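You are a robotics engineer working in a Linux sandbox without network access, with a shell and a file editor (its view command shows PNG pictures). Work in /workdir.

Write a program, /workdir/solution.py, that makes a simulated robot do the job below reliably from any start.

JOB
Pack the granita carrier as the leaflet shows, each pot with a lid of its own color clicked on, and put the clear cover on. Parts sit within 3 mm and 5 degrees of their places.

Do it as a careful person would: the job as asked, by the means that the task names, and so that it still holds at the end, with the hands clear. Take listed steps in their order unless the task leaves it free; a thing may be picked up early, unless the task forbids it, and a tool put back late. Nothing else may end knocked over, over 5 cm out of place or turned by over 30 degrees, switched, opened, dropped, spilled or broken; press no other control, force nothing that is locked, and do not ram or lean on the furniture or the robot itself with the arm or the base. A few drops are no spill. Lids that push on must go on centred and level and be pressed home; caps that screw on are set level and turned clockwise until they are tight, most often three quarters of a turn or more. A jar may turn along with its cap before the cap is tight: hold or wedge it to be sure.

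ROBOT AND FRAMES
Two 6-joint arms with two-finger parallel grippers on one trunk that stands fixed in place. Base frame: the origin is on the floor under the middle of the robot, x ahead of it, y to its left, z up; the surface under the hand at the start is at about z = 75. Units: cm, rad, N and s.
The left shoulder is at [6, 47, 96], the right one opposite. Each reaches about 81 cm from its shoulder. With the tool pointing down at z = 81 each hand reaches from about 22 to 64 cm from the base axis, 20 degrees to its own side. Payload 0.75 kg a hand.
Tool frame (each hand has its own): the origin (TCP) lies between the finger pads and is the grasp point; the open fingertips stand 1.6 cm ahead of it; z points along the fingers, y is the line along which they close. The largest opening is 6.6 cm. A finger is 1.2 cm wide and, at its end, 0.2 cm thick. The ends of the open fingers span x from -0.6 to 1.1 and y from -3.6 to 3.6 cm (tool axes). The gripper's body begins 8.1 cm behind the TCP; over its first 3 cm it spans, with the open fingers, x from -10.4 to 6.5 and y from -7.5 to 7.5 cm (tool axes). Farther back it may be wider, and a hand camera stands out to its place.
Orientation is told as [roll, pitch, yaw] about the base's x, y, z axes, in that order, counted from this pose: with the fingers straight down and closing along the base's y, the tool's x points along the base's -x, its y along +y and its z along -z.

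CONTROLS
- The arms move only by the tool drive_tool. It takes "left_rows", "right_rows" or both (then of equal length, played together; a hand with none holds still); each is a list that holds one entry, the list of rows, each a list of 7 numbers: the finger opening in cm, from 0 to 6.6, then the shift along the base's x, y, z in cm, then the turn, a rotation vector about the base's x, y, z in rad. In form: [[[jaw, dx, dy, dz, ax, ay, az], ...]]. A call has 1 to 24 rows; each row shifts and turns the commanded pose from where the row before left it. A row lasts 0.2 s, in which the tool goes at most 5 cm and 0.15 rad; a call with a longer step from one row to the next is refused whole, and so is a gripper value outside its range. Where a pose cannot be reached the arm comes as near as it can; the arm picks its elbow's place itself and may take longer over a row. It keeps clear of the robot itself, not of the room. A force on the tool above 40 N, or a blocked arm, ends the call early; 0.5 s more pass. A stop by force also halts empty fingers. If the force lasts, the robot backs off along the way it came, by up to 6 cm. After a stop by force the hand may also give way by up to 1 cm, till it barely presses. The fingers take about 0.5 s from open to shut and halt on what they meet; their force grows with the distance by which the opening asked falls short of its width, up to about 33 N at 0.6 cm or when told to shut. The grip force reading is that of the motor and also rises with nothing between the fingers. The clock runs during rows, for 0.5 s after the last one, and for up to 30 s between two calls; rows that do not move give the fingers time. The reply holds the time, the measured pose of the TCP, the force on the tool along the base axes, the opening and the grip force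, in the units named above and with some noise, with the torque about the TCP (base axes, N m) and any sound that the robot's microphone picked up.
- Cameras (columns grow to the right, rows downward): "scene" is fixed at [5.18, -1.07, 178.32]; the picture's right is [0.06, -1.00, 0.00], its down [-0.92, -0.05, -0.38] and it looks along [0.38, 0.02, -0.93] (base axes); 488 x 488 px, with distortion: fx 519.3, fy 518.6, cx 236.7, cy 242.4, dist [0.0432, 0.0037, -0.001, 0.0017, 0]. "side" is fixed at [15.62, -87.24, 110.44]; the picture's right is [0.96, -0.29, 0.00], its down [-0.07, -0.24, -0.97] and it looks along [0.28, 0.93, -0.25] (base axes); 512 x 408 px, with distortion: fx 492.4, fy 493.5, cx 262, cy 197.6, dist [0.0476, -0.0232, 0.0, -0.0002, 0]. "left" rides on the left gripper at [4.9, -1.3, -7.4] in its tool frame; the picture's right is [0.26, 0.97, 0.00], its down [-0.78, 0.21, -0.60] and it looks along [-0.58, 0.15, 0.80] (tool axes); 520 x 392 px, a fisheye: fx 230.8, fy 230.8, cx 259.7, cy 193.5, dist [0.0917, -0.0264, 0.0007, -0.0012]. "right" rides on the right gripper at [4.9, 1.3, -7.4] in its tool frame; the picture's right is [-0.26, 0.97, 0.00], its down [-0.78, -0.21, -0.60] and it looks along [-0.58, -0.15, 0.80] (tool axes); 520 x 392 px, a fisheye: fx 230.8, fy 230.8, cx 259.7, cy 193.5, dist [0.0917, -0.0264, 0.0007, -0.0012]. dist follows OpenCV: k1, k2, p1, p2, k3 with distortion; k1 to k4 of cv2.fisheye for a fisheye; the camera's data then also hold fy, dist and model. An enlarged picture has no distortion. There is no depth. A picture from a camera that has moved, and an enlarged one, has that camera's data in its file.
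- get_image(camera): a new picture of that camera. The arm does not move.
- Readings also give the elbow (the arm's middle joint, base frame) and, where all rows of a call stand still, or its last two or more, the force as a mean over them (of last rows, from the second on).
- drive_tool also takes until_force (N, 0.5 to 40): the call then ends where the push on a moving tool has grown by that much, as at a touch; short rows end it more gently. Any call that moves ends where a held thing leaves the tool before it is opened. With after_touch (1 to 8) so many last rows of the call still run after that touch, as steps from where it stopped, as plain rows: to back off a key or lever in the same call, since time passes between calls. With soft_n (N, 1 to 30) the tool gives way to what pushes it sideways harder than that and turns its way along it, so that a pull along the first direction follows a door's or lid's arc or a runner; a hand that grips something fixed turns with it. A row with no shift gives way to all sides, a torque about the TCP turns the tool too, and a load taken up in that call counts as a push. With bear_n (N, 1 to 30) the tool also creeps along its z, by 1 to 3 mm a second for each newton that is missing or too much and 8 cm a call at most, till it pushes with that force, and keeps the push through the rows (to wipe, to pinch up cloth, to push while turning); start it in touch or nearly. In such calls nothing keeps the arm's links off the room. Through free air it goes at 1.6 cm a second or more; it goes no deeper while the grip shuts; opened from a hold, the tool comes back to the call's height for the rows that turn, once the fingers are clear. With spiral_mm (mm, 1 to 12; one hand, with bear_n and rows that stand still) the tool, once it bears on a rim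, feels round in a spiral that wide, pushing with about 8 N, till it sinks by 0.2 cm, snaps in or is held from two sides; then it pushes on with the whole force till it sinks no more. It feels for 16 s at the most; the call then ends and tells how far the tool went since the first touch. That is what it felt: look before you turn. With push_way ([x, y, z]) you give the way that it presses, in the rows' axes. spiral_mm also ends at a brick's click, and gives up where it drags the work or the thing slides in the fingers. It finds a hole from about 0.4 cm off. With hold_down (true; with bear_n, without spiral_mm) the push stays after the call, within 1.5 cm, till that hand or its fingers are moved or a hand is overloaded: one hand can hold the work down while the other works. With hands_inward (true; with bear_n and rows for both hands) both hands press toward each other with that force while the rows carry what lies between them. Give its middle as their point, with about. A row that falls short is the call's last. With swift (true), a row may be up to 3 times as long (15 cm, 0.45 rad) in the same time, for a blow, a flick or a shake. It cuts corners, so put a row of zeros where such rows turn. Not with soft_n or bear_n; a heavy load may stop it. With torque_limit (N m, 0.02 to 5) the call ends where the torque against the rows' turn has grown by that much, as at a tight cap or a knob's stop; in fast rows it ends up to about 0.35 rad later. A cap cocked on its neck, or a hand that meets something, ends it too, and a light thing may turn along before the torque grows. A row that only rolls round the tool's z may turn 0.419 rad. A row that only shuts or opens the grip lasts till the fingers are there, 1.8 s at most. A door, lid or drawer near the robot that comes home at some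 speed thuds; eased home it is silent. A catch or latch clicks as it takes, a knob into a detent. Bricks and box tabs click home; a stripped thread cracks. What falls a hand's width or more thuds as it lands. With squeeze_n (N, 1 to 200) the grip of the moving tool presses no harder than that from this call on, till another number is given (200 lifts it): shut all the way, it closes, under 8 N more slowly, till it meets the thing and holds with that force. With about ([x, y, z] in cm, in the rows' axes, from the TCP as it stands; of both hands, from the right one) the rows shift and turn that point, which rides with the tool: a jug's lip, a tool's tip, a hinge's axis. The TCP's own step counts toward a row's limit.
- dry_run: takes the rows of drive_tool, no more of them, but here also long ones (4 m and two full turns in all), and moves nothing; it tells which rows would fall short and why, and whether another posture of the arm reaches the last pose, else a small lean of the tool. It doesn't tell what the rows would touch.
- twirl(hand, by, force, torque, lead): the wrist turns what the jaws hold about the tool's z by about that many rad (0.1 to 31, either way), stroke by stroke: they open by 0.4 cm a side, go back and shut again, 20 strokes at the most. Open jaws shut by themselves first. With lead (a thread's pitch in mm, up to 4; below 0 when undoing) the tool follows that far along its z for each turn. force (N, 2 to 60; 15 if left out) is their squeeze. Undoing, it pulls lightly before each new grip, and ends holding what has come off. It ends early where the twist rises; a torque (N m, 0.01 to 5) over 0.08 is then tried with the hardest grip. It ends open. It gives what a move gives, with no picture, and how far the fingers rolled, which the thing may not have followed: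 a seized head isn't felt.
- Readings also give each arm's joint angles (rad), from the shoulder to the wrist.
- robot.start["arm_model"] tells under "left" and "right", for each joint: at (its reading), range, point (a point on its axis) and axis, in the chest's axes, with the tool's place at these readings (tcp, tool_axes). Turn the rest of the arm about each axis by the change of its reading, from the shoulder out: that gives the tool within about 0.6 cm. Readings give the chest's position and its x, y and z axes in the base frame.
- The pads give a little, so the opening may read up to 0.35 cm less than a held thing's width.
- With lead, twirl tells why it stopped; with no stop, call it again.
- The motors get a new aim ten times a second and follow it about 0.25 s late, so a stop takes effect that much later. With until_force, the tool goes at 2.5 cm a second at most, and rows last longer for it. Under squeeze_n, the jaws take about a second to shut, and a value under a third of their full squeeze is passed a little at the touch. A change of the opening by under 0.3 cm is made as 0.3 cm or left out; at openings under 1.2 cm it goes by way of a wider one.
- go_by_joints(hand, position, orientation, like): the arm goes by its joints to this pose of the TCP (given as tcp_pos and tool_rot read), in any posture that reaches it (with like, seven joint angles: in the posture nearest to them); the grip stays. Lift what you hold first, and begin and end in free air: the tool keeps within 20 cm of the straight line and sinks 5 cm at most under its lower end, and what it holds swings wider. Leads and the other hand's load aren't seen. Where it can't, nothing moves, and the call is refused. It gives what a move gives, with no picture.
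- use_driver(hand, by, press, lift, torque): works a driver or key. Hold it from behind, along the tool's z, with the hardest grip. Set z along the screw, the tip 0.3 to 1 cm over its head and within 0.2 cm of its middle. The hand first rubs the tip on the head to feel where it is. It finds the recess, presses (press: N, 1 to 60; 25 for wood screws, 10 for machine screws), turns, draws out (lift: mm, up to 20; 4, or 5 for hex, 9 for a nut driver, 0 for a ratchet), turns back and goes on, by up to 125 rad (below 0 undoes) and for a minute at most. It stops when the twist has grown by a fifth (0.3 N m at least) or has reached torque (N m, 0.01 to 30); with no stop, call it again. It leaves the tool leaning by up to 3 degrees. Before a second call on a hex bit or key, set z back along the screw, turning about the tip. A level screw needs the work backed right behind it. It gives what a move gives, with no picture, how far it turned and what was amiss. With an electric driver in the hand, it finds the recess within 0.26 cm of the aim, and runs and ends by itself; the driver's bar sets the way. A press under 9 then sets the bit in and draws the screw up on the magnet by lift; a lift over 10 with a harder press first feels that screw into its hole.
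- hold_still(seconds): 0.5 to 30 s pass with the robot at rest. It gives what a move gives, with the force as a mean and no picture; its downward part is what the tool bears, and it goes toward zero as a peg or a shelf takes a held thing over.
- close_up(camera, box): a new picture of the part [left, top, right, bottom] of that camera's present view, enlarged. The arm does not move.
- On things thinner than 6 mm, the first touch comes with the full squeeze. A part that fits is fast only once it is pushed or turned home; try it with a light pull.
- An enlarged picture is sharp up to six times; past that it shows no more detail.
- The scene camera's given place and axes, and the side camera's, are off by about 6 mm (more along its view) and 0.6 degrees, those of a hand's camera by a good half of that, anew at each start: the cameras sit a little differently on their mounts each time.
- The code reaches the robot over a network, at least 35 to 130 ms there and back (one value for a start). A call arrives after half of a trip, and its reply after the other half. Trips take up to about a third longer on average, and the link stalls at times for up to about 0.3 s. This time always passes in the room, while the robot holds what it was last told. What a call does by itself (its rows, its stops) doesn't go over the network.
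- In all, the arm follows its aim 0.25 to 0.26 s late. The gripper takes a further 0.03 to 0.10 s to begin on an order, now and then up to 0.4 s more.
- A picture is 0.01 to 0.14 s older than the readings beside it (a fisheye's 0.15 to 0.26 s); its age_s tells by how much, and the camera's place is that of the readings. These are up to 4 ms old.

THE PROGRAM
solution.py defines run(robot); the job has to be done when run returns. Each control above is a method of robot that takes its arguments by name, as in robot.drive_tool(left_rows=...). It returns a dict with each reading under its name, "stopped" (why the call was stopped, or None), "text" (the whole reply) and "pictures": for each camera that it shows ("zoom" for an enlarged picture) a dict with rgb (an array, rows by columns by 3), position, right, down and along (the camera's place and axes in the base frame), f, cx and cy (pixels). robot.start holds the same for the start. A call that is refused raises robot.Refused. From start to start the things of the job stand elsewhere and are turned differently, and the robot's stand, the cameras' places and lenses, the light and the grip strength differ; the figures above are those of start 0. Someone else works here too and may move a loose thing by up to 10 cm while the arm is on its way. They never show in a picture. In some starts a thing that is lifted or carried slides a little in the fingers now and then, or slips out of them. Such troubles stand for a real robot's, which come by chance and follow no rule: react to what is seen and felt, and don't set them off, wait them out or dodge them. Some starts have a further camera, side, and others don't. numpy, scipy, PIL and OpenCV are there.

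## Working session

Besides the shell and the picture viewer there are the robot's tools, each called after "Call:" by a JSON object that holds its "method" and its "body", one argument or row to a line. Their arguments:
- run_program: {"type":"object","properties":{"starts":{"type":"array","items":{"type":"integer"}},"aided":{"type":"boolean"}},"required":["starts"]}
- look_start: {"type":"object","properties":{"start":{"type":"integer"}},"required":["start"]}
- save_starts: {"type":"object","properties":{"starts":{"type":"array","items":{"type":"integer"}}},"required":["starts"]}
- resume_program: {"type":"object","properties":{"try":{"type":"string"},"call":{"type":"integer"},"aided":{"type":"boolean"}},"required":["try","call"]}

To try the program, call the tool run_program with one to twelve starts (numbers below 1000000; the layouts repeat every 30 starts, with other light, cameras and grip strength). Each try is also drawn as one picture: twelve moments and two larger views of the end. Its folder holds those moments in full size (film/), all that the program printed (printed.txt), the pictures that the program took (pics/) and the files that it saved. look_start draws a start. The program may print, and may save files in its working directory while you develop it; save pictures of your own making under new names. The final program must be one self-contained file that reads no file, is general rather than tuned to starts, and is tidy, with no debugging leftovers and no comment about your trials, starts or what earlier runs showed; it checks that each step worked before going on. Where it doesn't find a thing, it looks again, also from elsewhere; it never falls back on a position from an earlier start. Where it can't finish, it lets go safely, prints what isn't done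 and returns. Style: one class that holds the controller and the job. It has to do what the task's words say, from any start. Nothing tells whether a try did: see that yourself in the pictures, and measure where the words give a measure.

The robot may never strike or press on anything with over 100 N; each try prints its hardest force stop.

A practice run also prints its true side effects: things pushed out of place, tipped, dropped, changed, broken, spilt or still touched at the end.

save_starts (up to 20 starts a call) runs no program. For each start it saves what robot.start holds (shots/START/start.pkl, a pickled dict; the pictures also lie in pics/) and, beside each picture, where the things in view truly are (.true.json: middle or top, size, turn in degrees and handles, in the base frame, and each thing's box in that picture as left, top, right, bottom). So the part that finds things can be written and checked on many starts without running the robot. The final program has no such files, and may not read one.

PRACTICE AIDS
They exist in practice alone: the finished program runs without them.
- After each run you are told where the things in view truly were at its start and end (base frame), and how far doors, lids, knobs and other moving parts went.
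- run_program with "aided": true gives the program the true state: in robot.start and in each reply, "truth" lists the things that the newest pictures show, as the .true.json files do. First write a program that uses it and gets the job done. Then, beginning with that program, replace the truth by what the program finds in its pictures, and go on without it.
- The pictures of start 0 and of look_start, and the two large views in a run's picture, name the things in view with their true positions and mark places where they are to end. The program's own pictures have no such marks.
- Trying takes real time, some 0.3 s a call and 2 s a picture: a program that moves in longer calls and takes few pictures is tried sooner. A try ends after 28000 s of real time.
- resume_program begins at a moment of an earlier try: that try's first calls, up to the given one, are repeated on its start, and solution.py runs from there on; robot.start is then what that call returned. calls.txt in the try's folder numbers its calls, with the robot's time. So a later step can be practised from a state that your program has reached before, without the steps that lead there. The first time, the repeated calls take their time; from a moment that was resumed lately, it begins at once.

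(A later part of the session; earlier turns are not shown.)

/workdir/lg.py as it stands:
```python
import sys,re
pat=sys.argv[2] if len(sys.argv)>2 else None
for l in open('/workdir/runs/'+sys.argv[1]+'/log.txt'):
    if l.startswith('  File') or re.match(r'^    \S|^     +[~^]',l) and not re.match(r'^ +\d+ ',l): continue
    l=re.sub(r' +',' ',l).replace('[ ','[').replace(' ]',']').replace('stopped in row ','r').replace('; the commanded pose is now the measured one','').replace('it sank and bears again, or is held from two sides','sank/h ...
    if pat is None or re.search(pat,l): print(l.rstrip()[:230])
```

Call:
{"method": "run_program", "body": {
  "starts": [0,1,2,3,4,6]
}}

```text
start 0: the program ran to its end; ended at 827 s after 574 calls; force stops 1, the hardest at 43 N; side effects: none; picture: runs/027_start0/film.png
truly, at the start (base frame, cm): carrier base middle [52.5, -5.1, 77.1], turned -99.0 degrees; long divider middle [38.1, -2.7, 77.8], turned -92.0 degrees; short divider middle [33.5, 4.1, 77.8], turned -92.0 degrees; freezer pack middle [40.1, -21.9, 78.1], turned -3.0 degrees; short divider middle [33.1, -9.1, 77.8], turned -92.0 degrees; freezer pack middle [55.3, -22.1, 78.1], turned -1.0 degrees; spoon packet middle [28.3, -17.0, 77.8], turned -97.0 degrees; granita pot middle [49.7, 24.2, 77.7], turned -93.0 degrees; granita pot middle [62.3, 16.7, 77.7], turned 164.0 degrees; granita pot middle [53.9, 38.8, 77.7], turned -65.0 degrees; granita pot middle [52.1, 17.1, 77.7], turned -83.0 degrees; granita pot middle [56.8, 26.6, 77.7], turned 162.0 degrees; granita pot middle [70.5, 21.2, 77.7], turned 48.0 degrees; carrier cover middle [44.7, -34.5, 79.3], turned -2.0 degrees; pot lid middle [42.4, 39.1, 75.8], turned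 -5.0 degrees; pot lid middle [30.5, 17.9, 75.8], turned -89.0 degrees
truly, at the end (base frame, cm): carrier base middle [52.3, -4.9, 77.1], turned -99.0 degrees; long divider middle [51.2, -4.8, 77.6], turned -99.0 degrees; short divider middle [50.7, -7.7, 77.6], turned 171.0 degrees; freezer pack middle [52.8, 5.3, 79.1], turned 171.0 degrees; short divider middle [51.6, -1.7, 77.6], turned -9.0 degrees; freezer pack middle [49.7, -14.7, 79.1], turned -9.0 degrees; spoon packet middle [58.3, -5.8, 78.8], turned 81.0 degrees; granita pot middle [55.0, 0.8, 78.7], turned -72.0 degrees; granita pot middle [54.2, -5.2, 78.7], turned 117.0 degrees; granita pot middle [36.7, 21.1, 77.7], turned -95.0 degrees; granita pot middle [53.3, -11.2, 78.7], turned -162.0 degrees; granita pot middle [54.9, 0.6, 84.2], turned -178.0 degrees; granita pot middle [47.4, -10.4, 78.7], turned -11.0 degrees; carrier cover middle [44.7, -34.5, 79.3], turned -2.0 degrees; pot lid middle [42.4, 39.1, 75.8], turned -5.0 degrees; pot lid middle [30.5, 17.9, 75.8], turned -89.0 degrees
EXC )] or loose, seat, cells)
  File "program.py", line 1283, in plan
    raise Failed(f"no hand can bring the {label(sample)} to its place")
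program.Failed: no hand can bring the yellow pot to its place

start 1: the program ran to its end; ended at 362 s after 241 calls; force stops 0; side effects: none; picture: runs/027_start1/film.png
truly, at the start (base frame, cm): carrier base middle [49.5, -2.2, 77.1], turned -90.0 degrees; long divider middle [34.4, -10.0, 77.8], turned -84.0 degrees; short divider middle [29.0, -3.9, 77.8], turned -84.0 degrees; freezer pack middle [56.3, -19.8, 78.1], turned 165.0 degrees; short divider middle [30.3, -17.0, 77.8], turned -84.0 degrees; freezer pack middle [63.1, -9.3, 78.1], turned -86.0 degrees; spoon packet middle [30.2, -38.6, 77.8], turned 129.0 degrees; granita pot middle [49.3, 25.6, 77.7], turned 178.0 degrees; granita pot middle [59.8, 15.6, 77.7], turned 109.0 degrees; granita pot middle [62.5, 40.3, 77.7], turned -11.0 degrees; granita pot middle [48.6, 17.4, 77.7], turned -29.0 degrees; granita pot middle [71.9, 25.5, 77.7], turned 115.0 degrees; granita pot middle [56.8, 24.9, 77.7], turned -112.0 degrees; carrier cover middle [49.6, -35.3, 79.3], turned 2.0 degrees; pot lid middle [38.9, 36.0, 75.8], turned -60.0 degrees; pot lid middle [32.1, 12.1, 75.8], turned -91.0 degrees
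truly, at the end (base frame, cm): carrier base middle [49.5, -2.2, 77.1], turned -90.0 degrees; long divider middle [48.4, -2.2, 77.6], turned -91.0 degrees; short divider middle [48.4, -5.2, 77.6], turned 180.0 degrees; freezer pack middle [48.5, -12.4, 79.1], turned 180.0 degrees; short divider middle [48.5, 0.8, 77.6], turned 0.0 degrees; freezer pack middle [63.1, -9.3, 78.1], turned -86.0 degrees; spoon packet middle [30.2, -38.6, 77.8], turned 129.0 degrees; granita pot middle [49.3, 25.6, 77.7], turned 178.0 degrees; granita pot middle [59.8, 15.6, 77.7], turned 109.0 degrees; granita pot middle [62.5, 40.3, 77.7], turned -11.0 degrees; granita pot middle [48.6, 17.4, 77.7], turned -29.0 degrees; granita pot middle [71.9, 25.5, 77.7], turned 115.0 degrees; granita pot middle [56.8, 24.9, 77.7], turned -112.0 degrees; carrier cover middle [49.6, -35.3, 79.3], turned 2.0 degrees; pot lid middle [38.9, 36.0, 75.8], turned -60.0 degrees; pot lid middle [32.1, 12.1, 75.8], turned -91.0 degrees
EXC  or loose, seat, cells)
  File "program.py", line 1283, in plan
    raise Failed(f"no hand can bring the {label(sample)} to its place")
program.Failed: no hand can bring the freezer pack to its place

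start 2: the program ran to its end; ended at 434 s after 293 calls; force stops 0; side effects: none; picture: runs/027_start2/film.png
truly, at the start (base frame, cm): carrier base middle [58.5, -5.8, 77.1], turned -85.0 degrees; long divider middle [44.7, -3.6, 77.8], turned -89.0 degrees; short divider middle [39.8, 3.0, 77.8], turned -89.0 degrees; freezer pack middle [30.7, -35.8, 78.1], turned -89.0 degrees; short divider middle [39.9, -10.2, 77.8], turned -89.0 degrees; freezer pack middle [61.3, -25.2, 78.1], turned 3.0 degrees; spoon packet middle [38.1, -33.0, 77.8], turned 101.0 degrees; granita pot middle [55.7, 25.9, 77.7], turned -106.0 degrees; granita pot middle [65.7, 15.5, 77.7], turned -20.0 degrees; granita pot middle [73.1, 38.0, 77.7], turned 8.0 degrees; granita pot middle [56.0, 17.1, 77.7], turned -110.0 degrees; granita pot middle [53.4, 32.9, 77.7], turned -90.0 degrees; granita pot middle [72.1, 28.8, 77.7], turned -106.0 degrees; carrier cover middle [63.0, -36.3, 79.3], turned 0.0 degrees; pot lid middle [44.1, 37.1, 75.8], turned 44.0 degrees; pot lid middle [34.5, 17.2, 75.8], turned -88.0 degrees
truly, at the end (base frame, cm): carrier base middle [58.4, -5.8, 77.1], turned -85.0 degrees; long divider middle [57.3, -5.9, 77.6], turned -85.0 degrees; short divider middle [57.6, -8.8, 77.6], turned -175.0 degrees; freezer pack middle [58.3, -16.0, 79.1], turned -176.0 degrees; short divider middle [57.1, -2.9, 77.6], turned -175.0 degrees; freezer pack middle [61.3, -25.2, 78.1], turned 3.0 degrees; spoon packet middle [38.1, -33.0, 77.8], turned 101.0 degrees; granita pot middle [55.7, 25.9, 77.7], turned -106.0 degrees; granita pot middle [65.7, 15.5, 77.7], turned -20.0 degrees; granita pot middle [73.1, 38.0, 77.7], turned 8.0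 degrees; granita pot middle [56.0, 17.1, 77.7], turned -110.0 degrees; granita pot middle [53.4, 32.9, 77.7], turned -90.0 degrees; granita pot middle [72.1, 28.8, 77.7], turned -106.0 degrees; carrier cover middle [63.0, -36.3, 79.3], turned 0.0 degrees; pot lid middle [44.1, 37.1, 75.8], turned 44.0 degrees; pot lid middle [34.5, 17.2, 75.8], turned -88.0 degrees
EXC  or loose, seat, cells)
  File "program.py", line 1283, in plan
    raise Failed(f"no hand can bring the {label(sample)} to its place")
program.Failed: no hand can bring the freezer pack to its place

start 3: the program ran to its end; ended at 1152 s after 850 calls; force stops 0; side effects: none; picture: runs/027_start3/film.png
truly, at the start (base frame, cm): carrier base middle [54.4, 1.9, 77.1], turned -93.0 degrees; long divider middle [35.9, 1.1, 77.8], turned -101.0 degrees; short divider middle [32.4, 8.5, 77.8], turned -101.0 degrees; freezer pack middle [42.7, -16.5, 78.1], turned 15.0 degrees; short divider middle [29.9, -4.5, 77.8], turned -101.0 degrees; freezer pack middle [57.2, -14.9, 78.1], turned -10.0 degrees; spoon packet middle [29.5, -33.7, 77.8], turned 105.0 degrees; granita pot middle [47.7, 29.9, 77.7], turned -105.0 degrees; granita pot middle [60.6, 19.6, 77.7], turned -109.0 degrees; granita pot middle [74.7, 28.6, 77.7], turned 130.0 degrees; granita pot middle [52.9, 21.1, 77.7], turned -105.0 degrees; granita pot middle [55.7, 40.8, 77.7], turned -54.0 degrees; granita pot middle [56.3, 31.7, 77.7], turned 102.0 degrees; carrier cover middle [50.2, -29.5, 79.3], turned 1.0 degrees; pot lid middle [47.9, 39.7, 75.8], turned -86.0 degrees; pot lid middle [29.9, 20.9, 75.8], turned 101.0 degrees
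truly, at the end (base frame, cm): carrier base middle [54.3, 1.9, 77.1], turned -93.0 degrees; long divider middle [53.2, 2.0, 77.6], turned -92.0 degrees; short divider middle [53.1, -1.0, 77.6], turned -3.0 degrees; freezer pack middle [53.9, 12.1, 79.1], turned 177.0 degrees; short divider middle [53.3, 5.0, 77.6], turned -3.0 degrees; freezer pack middle [52.9, -8.1, 79.1], turned -3.0 degrees; spoon packet middle [60.4, 1.6, 78.8], turned 87.0 degrees; granita pot middle [50.2, 2.2, 78.7], turned -86.0 degrees; granita pot middle [56.2, 1.8, 78.7], turned -90.0 degrees; granita pot middle [50.5, 8.2, 78.7], turned 57.0 degrees; granita pot middle [55.8, -4.0, 78.7], turned -168.0 degrees; granita pot middle [56.4, 8.0, 78.7], turned -178.0 degrees; granita pot middle [49.9, -3.9, 78.7], turned 110.0 degrees; carrier cover middle [54.4, 2.0, 82.5], turned 87.0 degrees; pot lid middle [56.4, 8.0, 81.7], turned -89.0 degrees; pot lid middle [56.2, 1.8, 81.7], turned 179.0 degrees

start 4: the program ran to its end; ended at 1694 s after 1136 calls; force stops 0; side effects: none; picture: runs/027_start4/film.png
truly, at the start (base frame, cm): carrier base middle [59.7, -7.9, 77.1], turned -95.0 degrees; long divider middle [41.9, -8.0, 77.8], turned -90.0 degrees; short divider middle [37.1, -1.4, 77.8], turned -90.0 degrees; freezer pack middle [50.5, -28.0, 78.1], turned 14.0 degrees; short divider middle [37.1, -14.6, 77.8], turned -90.0 degrees; freezer pack middle [32.2, -22.9, 78.1], turned -101.0 degrees; spoon packet middle [33.7, -44.3, 77.8], turned -83.0 degrees; granita pot middle [55.7, 20.8, 77.7], turned -123.0 degrees; granita pot middle [65.9, 10.8, 77.7], turned 11.0 degrees; granita pot middle [71.4, 34.9, 77.7], turned 95.0 degrees; granita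 pot middle [53.4, 10.3, 77.7], turned -63.0 degrees; granita pot middle [54.3, 28.0, 77.7], turned -89.0 degrees; granita pot middle [64.5, 25.3, 77.7], turned 63.0 degrees; carrier cover middle [51.8, -43.2, 79.3], turned -2.0 degrees; pot lid middle [73.3, 24.3, 75.8], turned 178.0 degrees; pot lid middle [35.3, 11.3, 75.8], turned -105.0 degrees
truly, at the end (base frame, cm): carrier base middle [59.7, -7.9, 77.1], turned -95.0 degrees; long divider middle [58.6, -7.8, 77.6], turned -95.0 degrees; short divider middle [58.3, -10.8, 77.6], turned 175.0 degrees; freezer pack middle [57.9, -18.0, 79.1], turned -5.0 degrees; short divider middle [58.9, -4.8, 77.6], turned -5.0 degrees; freezer pack middle [59.4, 2.4, 79.1], turned -4.0 degrees; spoon packet middle [65.8, -8.5, 78.8], turned 85.0 degrees; granita pot middle [55.7, -7.5, 78.7], turned -87.0 degrees; granita pot middle [55.1, -13.5, 78.7], turned 28.0 degrees; granita pot middle [56.1, -1.6, 78.7], turned 50.0 degrees; granita pot middle [61.0, -14.0, 78.7], turned -17.0 degrees; granita pot middle [62.0, -2.2, 78.7], turned -117.0 degrees; granita pot middle [61.5, -8.1, 78.7], turned 69.0 degrees; carrier cover middle [59.7, -7.9, 82.5], turned 85.0 degrees; pot lid middle [55.7, -7.5, 81.7], turned -126.0 degrees; pot lid middle [61.5, -8.1, 81.7], turned -141.0 degrees

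start 6: the program ran to its end; ended at 1383 s after 983 calls; force stops 0; side effects: none; picture: runs/027_start6/film.png
truly, at the start (base frame, cm): carrier base middle [54.7, -14.0, 77.1], turned -87.0 degrees; long divider middle [33.6, -8.2, 77.8], turned -88.0 degrees; short divider middle [28.6, -1.8, 77.8], turned -88.0 degrees; freezer pack middle [37.3, -29.0, 78.1], turned -1.0 degrees; short divider middle [29.0, -15.0, 77.8], turned -88.0 degrees; freezer pack middle [56.1, -31.0, 78.1], turned -14.0 degrees; spoon packet middle [31.1, -46.8, 77.8], turned 115.0 degrees; granita pot middle [67.3, 13.1, 77.7], turned -149.0 degrees; granita pot middle [58.5, 7.4, 77.7], turned -121.0 degrees; granita pot middle [64.7, 27.0, 77.7], turned -116.0 degrees; granita pot middle [49.6, 4.3, 77.7], turned 139.0 degrees; granita pot middle [53.0, 27.8, 77.7], turned 26.0 degrees; granita pot middle [58.2, 14.9, 77.7], turned -94.0 degrees; carrier cover middle [49.5, -44.0, 79.3], turned 3.0 degrees; pot lid middle [48.3, 12.8, 75.8], turned -116.0 degrees; pot lid middle [38.4, 25.9, 75.8], turned -81.0 degrees
truly, at the end (base frame, cm): carrier base middle [54.7, -14.0, 77.1], turned -87.0 degrees; long divider middle [53.6, -14.0, 77.6], turned -87.0 degrees; short divider middle [53.8, -17.0, 77.6], turned -177.0 degrees; freezer pack middle [54.2, -24.2, 79.1], turned 3.0 degrees; short divider middle [53.4, -11.0, 77.6], turned -177.0 degrees; freezer pack middle [53.2, -3.8, 79.1], turned 3.0 degrees; spoon packet middle [60.8, -13.7, 78.8], turned -87.0 degrees; granita pot middle [56.2, -7.9, 78.7], turned -175.0 degrees; granita pot middle [56.6, -14.0, 78.7], turned -128.0 degrees; granita pot middle [50.1, -8.2, 78.7], turned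 -161.0 degrees; granita pot middle [56.8, -19.9, 78.7], turned 92.0 degrees; granita pot middle [50.6, -14.2, 78.7], turned 30.0 degrees; granita pot middle [50.8, -20.2, 78.7], turned 119.0 degrees; carrier cover middle [54.8, -13.9, 82.5], turned 93.0 degrees; pot lid middle [56.2, -7.9, 81.7], turned -153.0 degrees; pot lid middle [56.6, -14.0, 81.7], turned -139.0 degrees
```

```bash
cd /workdir; for r in runs/027_*; do echo == $r; python3 lg.py $(basename $r) 'FAILED|END|Error|STOP|program\.' | cut -c1-150 | head -20; done
```

```text
== runs/027_start0
 387 FAILED the green pot did not go into place
 529 STOP r2 (left hand): the force on the tool passed its limit at 43 N (the readings are from after the stop)
 529 FAILED the yellow pot did not go into place
 564 FAILED the yellow pot is not where it was
 571 FAILED no hand can bring the yellow pot to its place
 572 FAILED no hand can bring the yellow pot to its place
 573 FAILED no hand can bring the yellow pot to its place
 574 FAILED no hand can bring the yellow pot to its place
program.Failed: no hand can bring the yellow pot to its place
 574 END t 734
== runs/027_start1
 232 FAILED no hand can bring the freezer pack to its place
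 236 FAILED no hand can bring the freezer pack to its place
 237 FAILED no hand can bring the freezer pack to its place
 238 FAILED no hand can bring the freezer pack to its place
 239 FAILED no hand can bring the freezer pack to its place
 240 FAILED no hand can bring the freezer pack to its place
 241 FAILED no hand can bring the freezer pack to its place
program.Failed: no hand can bring the freezer pack to its place
 241 END t 385
== runs/027_start2
 211 FAILED the short divider did not go into place
 285 FAILED no hand can bring the freezer pack to its place
 289 FAILED no hand can bring the freezer pack to its place
 290 FAILED no hand can bring the freezer pack to its place
 291 FAILED no hand can bring the freezer pack to its place
 292 FAILED no hand can bring the freezer pack to its place
 293 FAILED no hand can bring the freezer pack to its place
program.Failed: no hand can bring the freezer pack to its place
 293 END t 438
== runs/027_start3
 850 END t 946
== runs/027_start4
 574 FAILED the yellow pot did not go into place
 580 FAILED the yellow pot has slipped out
1136 END t 1195
== runs/027_start6
 983 END t 1025
```

```bash
cd /workdir && wc -l src/*.py && cat src/a_geometry.py src/b_shapes.py src/c_things.py
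```

```text
   98 src/a_geometry.py
  122 src/b_shapes.py
  229 src/c_things.py
  175 src/d_vision.py
  116 src/e_search.py
  101 src/f_paths.py
  186 src/g_control.py
  169 src/h_looking.py
  104 src/i_planning.py
  245 src/j_handling.py
  118 src/k_job.py
 1663 total
import functools
import itertools
from types import SimpleNamespace as Record

import cv2
import numpy as np
from scipy.ndimage import gaussian_filter1d
from scipy.optimize import least_squares
from scipy.spatial import ConvexHull
from scipy.spatial.transform import Rotation

# ----------------------------------------------------------------------------
# Rigid motions (cm, rad); a pose is a 4 x 4 matrix
# ----------------------------------------------------------------------------

DEG = np.pi / 180
TABLE = 75.0


def pose(shift=(0, 0, 0), turn=(0, 0, 0)):
    T = np.eye(4)
    T[:3, :3] = cv2.Rodrigues(np.array(turn, float))[0]
    T[:3, 3] = shift
    return T


def planar(x, y, z, yaw=0.0):
    return pose((x, y, z), (0, 0, yaw))


def inverse(T):
    return np.linalg.inv(T)


def apply(T, points):
    return np.asarray(points, float) @ T[:3, :3].T + T[:3, 3]


def turn_of(T):
    return Rotation.from_matrix(T[:3, :3]).as_rotvec()


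def twist(T):
    return np.r_[T[:3, 3], turn_of(T)]


def gap(A, B):
    """Shift and turn, in the outer frame, that lead from pose A to pose B."""
    return np.r_[B[:3, 3] - A[:3, 3], turn_of(B @ inverse(A))]


def nudged(T, step):
    """Pose T after a shift and a turn about its own origin, given in the outer frame."""
    out = pose(turn=step[3:]) @ T
    out[:3, 3] = T[:3, 3] + step[:3]
    return out


def raised(T, height):
    return pose((0, 0, height)) @ T


def yaw_of(T):
    return np.arctan2(T[1, 0], T[0, 0])


def tilt_of(T):
    return np.arccos(np.clip(T[2, 2], -1, 1))


def wrapped(angle, period=2 * np.pi):
    return (angle + period / 2) % period - period / 2


def norm(v):
    return np.linalg.norm(v, axis=-1)


def spread(shift, turn):
    """Six standard deviations from a shift (cm) and a turn (degrees), each one or three values."""
    return np.r_[np.broadcast_to(shift, 3), np.broadcast_to(turn, 3) * DEG]


def frame(T, parent=None, **more):
    return Record(T=T, parent=parent, **more)


def chain(node):
    return [] if node is None else [node] + chain(node.parent)


def among(node, nodes):
    return any(node is other for other in nodes)


def world(node):
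    return node.T if node.parent is None else world(node.parent) @ node.T


# ----------------------------------------------------------------------------
# Shapes: every thing is a list of coloured convex solids
# ----------------------------------------------------------------------------

PAINT = dict(table=(185, 185, 185), white=(225, 225, 222), grey=(150, 155, 165), black=(50, 50, 52),
             blue=(52, 78, 122), teal=(62, 165, 175), wood=(170, 130, 86),
             red=(185, 52, 57), green=(97, 160, 68), yellow=(215, 170, 42))
PAINTS = list(PAINT)
FIRST_HUE = PAINTS.index("blue")
FLAVOURS = ("red", "green", "yellow")
LOG_PAINT, LOG_SHADE = (np.log(light * np.array(list(PAINT.values())) + 12) for light in (1.0, 0.25))


def solid(paint, corners, pitch=0.35):
    """A convex solid with its face planes and with points spaced along its edges."""
    hull = ConvexHull(np.array(corners, float))
    points, tangents, faces = [], [], []
    for face, (triangle, others) in enumerate(zip(hull.simplices, hull.neighbors)):
        for k, other in enumerate(others):
            normals = hull.equations[[face, other], :3]
            if other > face and normals[0] @ normals[1] < 0.99995:
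                a, b = hull.points[np.delete(triangle, k)]
                count = max(1, round(norm(b - a) / pitch))
                points += list(a + np.outer((np.arange(count) + 0.5) / count, b - a))
                tangents += [(b - a) / norm(b - a)] * count
                faces += [normals] * count
    vertices = hull.points[hull.vertices]
    low, high = vertices.min(0), vertices.max(0)
    distinct = np.unique(hull.equations.round(4) + 0.0, axis=0, return_index=True)[1]
    return Record(paint=PAINTS.index(paint), planes=hull.equations[distinct], vertices=vertices,
                  low=low, high=high, middle=(low + high) / 2, radius=norm(vertices - (low + high) / 2).max(),
                  points=np.array(points), tangents=np.array(tangents), faces=np.array(faces))


def block(paint, xs, ys, zs, bevel=(0, 0, 0)):
    """A box whose upper edges across x and y and whose upright edges may be bevelled."""
    (x0, x1), (y0, y1), (z0, z1), (bx, by, bz) = sorted(xs), sorted(ys), zs, bevel
    corners = []
    for z, dx, dy in ((z0, 0, 0), (z1 - max(bx, by), 0, 0), (z1, bx, by)):
        for (x, sx), (y, sy) in itertools.product(((x0 + dx, 1), (x1 - dx, -1)), ((y0 + dy, 1), (y1 - dy, -1))):
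            corners += [(x + sx * bz * a, y + sy * bz * b, z) for a, b in ((0, 1), (0.3, 0.3), (1, 0))]
    return solid(paint, np.unique(np.round(corners, 4), axis=0))


def turned(paint, *rings):
    """A round solid from (radius, height) rings."""
    angles = np.arange(32) * np.pi / 16
    return solid(paint, [(1.003 * r * np.cos(a), 1.003 * r * np.sin(a), z) for r, z in rings for a in angles], 0.45)


def rounded(paint, xs, ys, zs, radius):
    """A box with all edges rounded."""
    ways = np.array([w for w in itertools.product((0, 1), repeat=3) if any(w)], float)
    ways *= 1.03 / norm(ways)[:, None] * np.where(ways.sum(1) == 1, 1 / 1.03, 1)[:, None]
    middle, half = np.mean([xs, ys, zs], 1), np.ptp([xs, ys, zs], axis=1) / 2
    return solid(paint, [middle + np.multiply(signs, half - radius + radius * way)
                         for signs in itertools.product((-1, 1), repeat=3) for way in ways])


def bounds(solids):
    return np.min([part.low for part in solids], 0), np.max([part.high for part in solids], 0)


def pierces(middle, radius, rays):
    return np.flatnonzero(middle @ middle - np.maximum(rays @ middle, 0) ** 2 < radius ** 2)


def cast(things, origin, rays):
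    """Depth, paint and owner of what each ray from the origin meets first."""
    depth = np.full(len(rays), np.inf)
    paint = np.zeros(len(rays), int)
    owner = np.full(len(rays), -1)
    for index, thing in enumerate(things):
        back = inverse(world(thing))
        start, ways = apply(back, origin), rays @ back[:3, :3].T
        low, high = bounds(thing.shape)
        close = pierces((low + high) / 2 - start, norm(high - low) / 2, ways)
        for part in thing.shape if len(close) else ():
            near = close[pierces(part.middle - start, part.radius, ways[close])]
            if not len(near):
                continue
            rate = part.planes[:, :3] @ ways[near].T
            rate[rate == 0] = 1e-12
            cross = -(part.planes[:, :3] @ start + part.planes[:, 3])[:, None] / rate
            enter = np.where(rate < 0, cross, -np.inf).max(0)
            hit = (enter > 0) & (enter < np.where(rate > 0, cross, np.inf).min(0)) & (enter < depth[near])
            depth[near[hit]], paint[near[hit]], owner[near[hit]] = enter[hit], part.paint, index
    return depth, paint, owner


def clearance(poses, points, things, cap=2.0):
    """For each pose of a cloud of points: how far it keeps from the things, up to cap."""
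    poses = np.reshape(poses, (-1, 4, 4))
    cloud = (points @ poses[:, :3, :3].transpose(0, 2, 1) + poses[:, None, :3, 3]).reshape(-1, 3)
    room = np.full(len(cloud), cap)
    for thing in things:
        T, (low, high) = world(thing), bounds(thing.hull)
        corners = apply(T, list(itertools.product(*zip(low, high))))
        near = np.flatnonzero(cloud[:, 2] < corners[:, 2].max() + cap)
        near = near[((cloud[near] > corners.min(0) - cap) & (cloud[near] < corners.max(0) + cap)).all(1)]
        local = apply(inverse(T), cloud[near])
        for part in thing.hull if len(near) else ():
            beyond = norm(np.maximum(np.maximum(part.low - local, local - part.high), 0))
            inner = beyond < cap
            depth = (local[inner] @ part.planes[:, :3].T + part.planes[:, 3]).max(1, initial=-np.inf)
            depth = np.where(beyond[inner] > 0, np.maximum(depth, beyond[inner]), depth)
            room[near[inner]] = np.minimum(room[near[inner]], depth)
    return room.reshape(len(poses), -1).min(1)


def skin(solids, pitch):
    """Points about a pitch apart on the edges and faces of solids."""
    points = []
    for part in solids:
        for a, b, c in part.vertices[ConvexHull(part.vertices).simplices]:
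            count = int(max(norm(a - b), norm(b - c), norm(c - a)) / pitch * 2) + 1
            points += [(i * a + j * b + (count - i - j) * c) / count
                       for i in range(count + 1) for j in range(count + 1 - i)]
    points = np.vstack([part.vertices for part in solids] + [part.points for part in solids] + [points])
    kept = np.unique(np.floor(points / pitch), axis=0, return_index=True)[1]
    return points[kept]


# ----------------------------------------------------------------------------
# The things of the job. Each has its origin in the middle of its foot, x along its length.
# The carrier's y points to its spoon pocket.
# ----------------------------------------------------------------------------

FLOOR, RIM, LEDGE, LID_SEAT = 1.0, 4.2, 3.2, 4.85
CELLS = [(x, y) for y in (1.9, -4.1) for x in (-6.0, 0.0, 6.0)]
RACK_SLOTS = (("long divider", 0, 0), ("short divider", -6.65, -4.84), ("short divider", 6.65, -4.84))
LEAFLET_LEAN = pose(turn=(60 * DEG, 0, 0))
PANEL, PANEL_SCALE = np.array([10.2, 5.4]), 0.41
SIGNS = (-1, 1)
NOWHERE = pose((0, 0, -500))
STOCK = [("carrier",), ("rack",), ("leaflet",), ("freezer pack",), ("freezer pack",), ("cover",), ("spoon packet",),
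         *[(name, colour) for name in ("pot", "lid") for colour in 2 * FLAVOURS]]


def carrier_shape():
    parts = [block("blue", (-11.2, 11.2), (-6.9, 6.9), (0, FLOOR)),
             block("white", (-11.2, 11.2), (4.7, 5.1), (FLOOR, 4.0), (0, 0.05, 0))]
    for s in SIGNS:
        for x, y, heights in ((12.2, 7.85, (0, RIM)), (12.7, 8.4, (2.7, LEDGE))):
            end = ((11.2, y), (x - 0.6, y), (x - 0.18, y - 0.18), (x, y - 0.6))
            parts.append(solid("blue", [(s * a, t * b, z) for t in SIGNS for z in heights for a, b in end]))
            parts.append(block("blue", (-11.2, 11.2), (s * 6.9, s * y), heights))
        parts.append(block("white", (s * 8.8, s * 9.2), (-6.9, 4.7), (FLOOR, 4.0), (0.05, 0, 0)))
        corner = ((11.2, FLOOR), (11.2, 4.0), (6.18, FLOOR), (6.18, 3.8), (6.38, 4.0))
        parts.append(solid("white", [(s * x, y, z) for y in (5.1, 6.9) for x, z in corner]))
        for t in SIGNS:
            rib = t * np.array([0.26, 0.6])
            parts.append(block("white", (s * 8.8, s * 8.3), rib - 1.1, (FLOOR, 3.8), (0, 0.1, 0)))
            parts += [block("white", rib + 3 * s, ys, (FLOOR, 3.8), (0.1, 0, 0)) for ys in ((4.2, 4.7), (-6.9, -6.4))]
    return parts


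def rack_shape():
    parts = [block("wood", (-13.45, 13.45), (-6.25, 1.4), (0, 1.2), (0, 0, 0.6))]
    for name, x, y in RACK_SLOTS:
        reach = 9.4 if name == "long divider" else 6.4
        parts += [block("wood", (x - reach, x + reach), (y + s * 0.28, y + s * 0.65), (1.2, 1.95)) for s in SIGNS]
    return parts


def divider_shape(spans, whole, notched):
    return ([block("grey", (spans[0][0], spans[-1][1]), (-0.2, 0.2), whole)]
            + [block("grey", span, (-0.2, 0.2), notched) for span in spans])


def pot_shape(colour):
    """A pot with its white band. Its glossy foot mirrors the table and shows no clear outline."""
    levels = ((colour, 0, 2.97), ("white", 2.97, 3.76), (colour, 3.76, 5.4))
    parts = [turned(paint, *[(2.11 + 0.24 * z / 5.4, z) for z in heights]) for paint, *heights in levels]
    foot, clear = parts[0], parts[0].points[:, 2] > 2.5
    foot.points, foot.tangents, foot.faces = foot.points[clear], foot.tangents[clear], foot.faces[clear]
    return parts


def handle_shape():
    return ([rounded("blue", (-4.48, 4.48), (-0.68, 0.68), (7.2, 8.6), 0.3)]
            + [rounded("blue", (s * 3.2, s * 4.42), (-0.61, 0.61), (5.8, 7.7), 0.18) for s in SIGNS])


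def on_leaflet(x, y, lift=0.0):
    """The point of the leaflet at which its picture from above shows a place in the carrier."""
    return apply(LEAFLET_LEAN, (*(PANEL + PANEL_SCALE * np.array([x, y])), lift))


def leaflet_shape():
    board = solid("white", apply(LEAFLET_LEAN, list(itertools.product((-21.2, 21.2), (0, 30), (-0.3, 0)))), 1.0)
    return [board, solid("blue", [on_leaflet(*corner) for corner in itertools.product((-12.7, 12.7), (-8.4, 8.4), (0, 0.01))])]


@functools.cache
def kind(name, colour=None):
    """Shape, collision hull and grip data of a kind of thing.

    period: the turn after which it looks the same (0 if round); width: what the fingers close on;
    tips: height down to which the fingers reach; spots: where along its length they may take it;
    squeeze: N; play: how it can lie in its seat.
    """
    def made(shape, hull=None, period=np.pi, **grip):
        hull = hull or [solid("table", np.vstack([part.vertices for part in shape]))]
        return dict(name=name, colour=colour, shape=shape, hull=hull, period=period,
                    height=bounds(hull)[1][2], points=skin(hull, 1.0), **grip)

    slot, pocket = spread([0.04, 0.04, 0.4], [0.5, 2, 0.2]), spread([0.1, 0.06, 0.4], [1, 2, 0.4])
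    if name == "carrier":
        return made(carrier_shape(), carrier_shape(), 2 * np.pi, paint="blue")
    if name == "rack":
        return made(rack_shape(), rack_shape(), 2 * np.pi, paint="wood")
    if name == "leaflet":
        return made(leaflet_shape(), leaflet_shape()[:1], 2 * np.pi, paint="blue")
    if name == "long divider":
        shape = divider_shape(((-8.75, -3.28), (-2.72, 2.72), (3.28, 8.75)), (0, 1.6), (1.6, 3.2))
        return made(shape, paint="grey", width=0.4, tips=1.5, spots=(0, 1.5, 4.7, 6.2), squeeze=33, play=slot)
    if name == "short divider":
        shape = divider_shape(((-5.75, -0.27), (0.27, 5.75)), (1.6, 3.2), (0, 1.6))
        return made(shape, paint="grey", width=0.4, tips=1.7, spots=(-2.6, 1.8, 2.6, 3.4), squeeze=33, play=slot)
    if name == "freezer pack":
        shape = [rounded("teal", (-5.58, 5.58), (-0.89, 0.89), (0, 6.2), 0.28)]
        hull = [block("teal", (-5.6, 5.6), (-0.9, 0.9), (0, 6.2))]
        return made(shape, hull, paint="teal", width=1.8, tips=4.1, spots=(0, 1.5, 3), squeeze=33, play=pocket)
    if name == "spoon packet":
        shape = [block("wood", (-6, 6), (-0.8, 0.8), (0, 5.6))]
        return made(shape, paint="wood", width=1.6, tips=3.9, spots=(0, 1.5, 3, 4.5), squeeze=20, play=pocket)
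    if name == "pot":
        play = spread([0.3, 0.3, 0.05], [0.3, 0.3, 0])
        return made(pot_shape(colour), period=0, paint=colour, width=4.6, tips=3.8, spots=(0,), squeeze=25, play=play)
    if name == "lid":
        shape, play = [turned(colour, (2.67, 0), (2.67, 1.25), (2.1, 1.7))], spread([0.03, 0.03, 0.05], [0.5, 0.5, 0])
        return made(shape, period=0, paint=colour, width=5.35, tips=0.3, spots=(0,), squeeze=33, play=play)
    hull = [block("table", (-12.65, 12.65), (-8.3, 8.3), (0, 5.8)), block("blue", (-4.5, 4.5), (-0.7, 0.7), (5.8, 8.6))]
    play = spread([0.15, 0.15, 0.4], [1, 1, 1])
    return made(handle_shape(), hull, paint="blue", width=1.4, tips=7.1, spots=(0, 1, 2), squeeze=33, play=play)


def make_thing(name, colour=None, T=NOWHERE, parent=None):
    return frame(T, parent, lost=parent is None, relayed=False, tries=0, setbacks=[], **kind(name, colour))


def make_seat(T, parent=None, depth=0.0, cost=0.0, home=None, **more):
    """A place for a thing, so deep below the rim that guides it. home is the seat in the carrier that it leads to."""
    return frame(T, parent, depth=depth, cost=cost, home=home, **more)


def openings(thing):
    """How far the fingers open to let go of a thing, and to take it."""
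    return [round(min(thing.width + give, 6.6), 1) for give in (0.6, 2.0)]


def mark(thing):
    """The corners, in the base frame, of what is coloured in a thing."""
    low, high = bounds([part for part in thing.shape if PAINTS[part.paint] == thing.paint])
    return apply(world(thing), list(itertools.product(*zip(low, high))))


def is_held(thing):
    return hasattr(thing.parent, "hand")


def label(thing):
    return f"{thing.colour} {thing.name}" if thing.colour else thing.name


# ----------------------------------------------------------------------------
# The gripper, in the tool's frame, and the arm
# ----------------------------------------------------------------------------

PAD = np.array([0.35, 0, 1.3])
HAND_LENGTH, UPPER_ARM, FOREARM = 19.98, np.array([5.955, 0, 30.0]), 30.0
JOINT_AXES = (2, 1, 1, 2, 1, 2)
JOINT_LOW = np.array([-3.05, -1.81, 0.2, -3.05, -1.83, -3.05])
JOINT_HIGH = np.array([3.05, 1.22, 3.1, 3.05, 2.2, 3.05])


@functools.cache
def finger_tip(s):
    section = ((1.6, (-0.15, 0.86), (0, 0.1)), (-4.6, (-2.35, 2.1), (0.6, 2.85)))
    return [solid("black", [(x, s * y, z) for z, xs, ys in section for x in xs for y in ys], 0.12)]


@functools.cache
def finger_root(s):
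    bulge = [(1.7 + 1.3 * np.cos(a), s * y, -4.9 + 1.6 * np.sin(a))
             for a in np.arange(8) * np.pi / 4 for y in (0.45, 3.1)]
    return [solid("black", bulge), block("black", (-2.7, 1.9), (s * 0.4, s * 3.2), (-8.1, -4.5))]


@functools.cache
def hand_body():
    return [block("black", (-2.3, 2.1), (-7.6, 7.6), (-10.8, -8.0)),
            block("black", (-12, -3), (-2.4, 2.4), (-14.2, -9.8)),
            block("black", (-3.3, 3.3), (-3.3, 3.3), (-23, -10.8))]


@functools.cache
def hand_points(opening):
    """Points on the fingers, on the gripper's body and on its camera."""
    camera = block("black", (4.6, 6.7), (-2.4, 2.4), (-9.4, -7.4))
    points = [skin(hand_body(), 2.4), skin([camera], 1.3)]
    for s in SIGNS:
        fine, coarse = skin(finger_tip(s), 0.4), skin(finger_tip(s) + finger_root(s), 1.3)
        points.append(np.r_[fine[fine[:, 2] > -1.0], coarse[coarse[:, 2] <= -1.0]] + (0, s * opening / 2, 0))
    return np.vstack(points)


@functools.cache
def limb(length):
    return [block("black", (-3.2, 3.2), (-3.6, 3.6), (-3, length + 3))]


def links(shoulder, q):
    """Poses of the six joints and of the tool."""
    origins = (shoulder, (0, 0, 0), UPPER_ARM, (0, 0, FOREARM), (0, 0, 0), (0, 0, 0))
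    steps = [pose(origin, np.eye(3)[axis] * angle) for origin, axis, angle in zip(origins, JOINT_AXES, q)]
    return list(itertools.accumulate(steps + [pose((0, 0, HAND_LENGTH))], np.matmul))


def forward(shoulder, q):
    return links(shoulder, q)[-1]


def jacobian(shoulder, q):
    *joints, tool = links(shoulder, q)
    axes = np.array([T[:3, axis] for T, axis in zip(joints, JOINT_AXES)])
    return np.c_[np.cross(axes, [tool[:3, 3] - T[:3, 3] for T in joints]), axes].T


def wrist_of(T):
    return T[..., :3, 3] - HAND_LENGTH * T[..., :3, 2]


def joints_for(shoulder, T):
    """Joint angles, with the elbow up and the wrist bent down, for one tool pose or a stack of them."""
    x, y, z = np.moveaxis(wrist_of(T) - shoulder, -1, 0)
    upper, crank = norm(UPPER_ARM), np.arctan2(UPPER_ARM[0], UPPER_ARM[2])
    bend = np.arccos(np.clip((x * x + y * y + z * z - upper ** 2 - FOREARM ** 2) / (2 * upper * FOREARM), -1, 1))
    waist = np.arctan2(y, x)
    pitch = np.arctan2(np.hypot(x, y), z) - np.arctan2(FOREARM * np.sin(bend), upper + FOREARM * np.cos(bend))
    forearm = Rotation.from_euler("ZY", np.c_[waist.ravel(), (pitch + bend).ravel()])
    M = forearm.inv().as_matrix().reshape(T[..., :3, :3].shape) @ T[..., :3, :3]
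    return np.stack([waist, pitch - crank, bend + crank, np.arctan2(M[..., 1, 2], M[..., 0, 2]),
                     np.arccos(np.clip(M[..., 2, 2], -1, 1)), np.arctan2(M[..., 2, 1], -M[..., 2, 0])], -1)


def leaning(heading, lean):
    """The tool with level jaws, its fingers leaning from straight down toward a heading."""
    return pose(turn=(0, 0, heading)) @ pose(turn=(0, np.pi - lean, 0))
```

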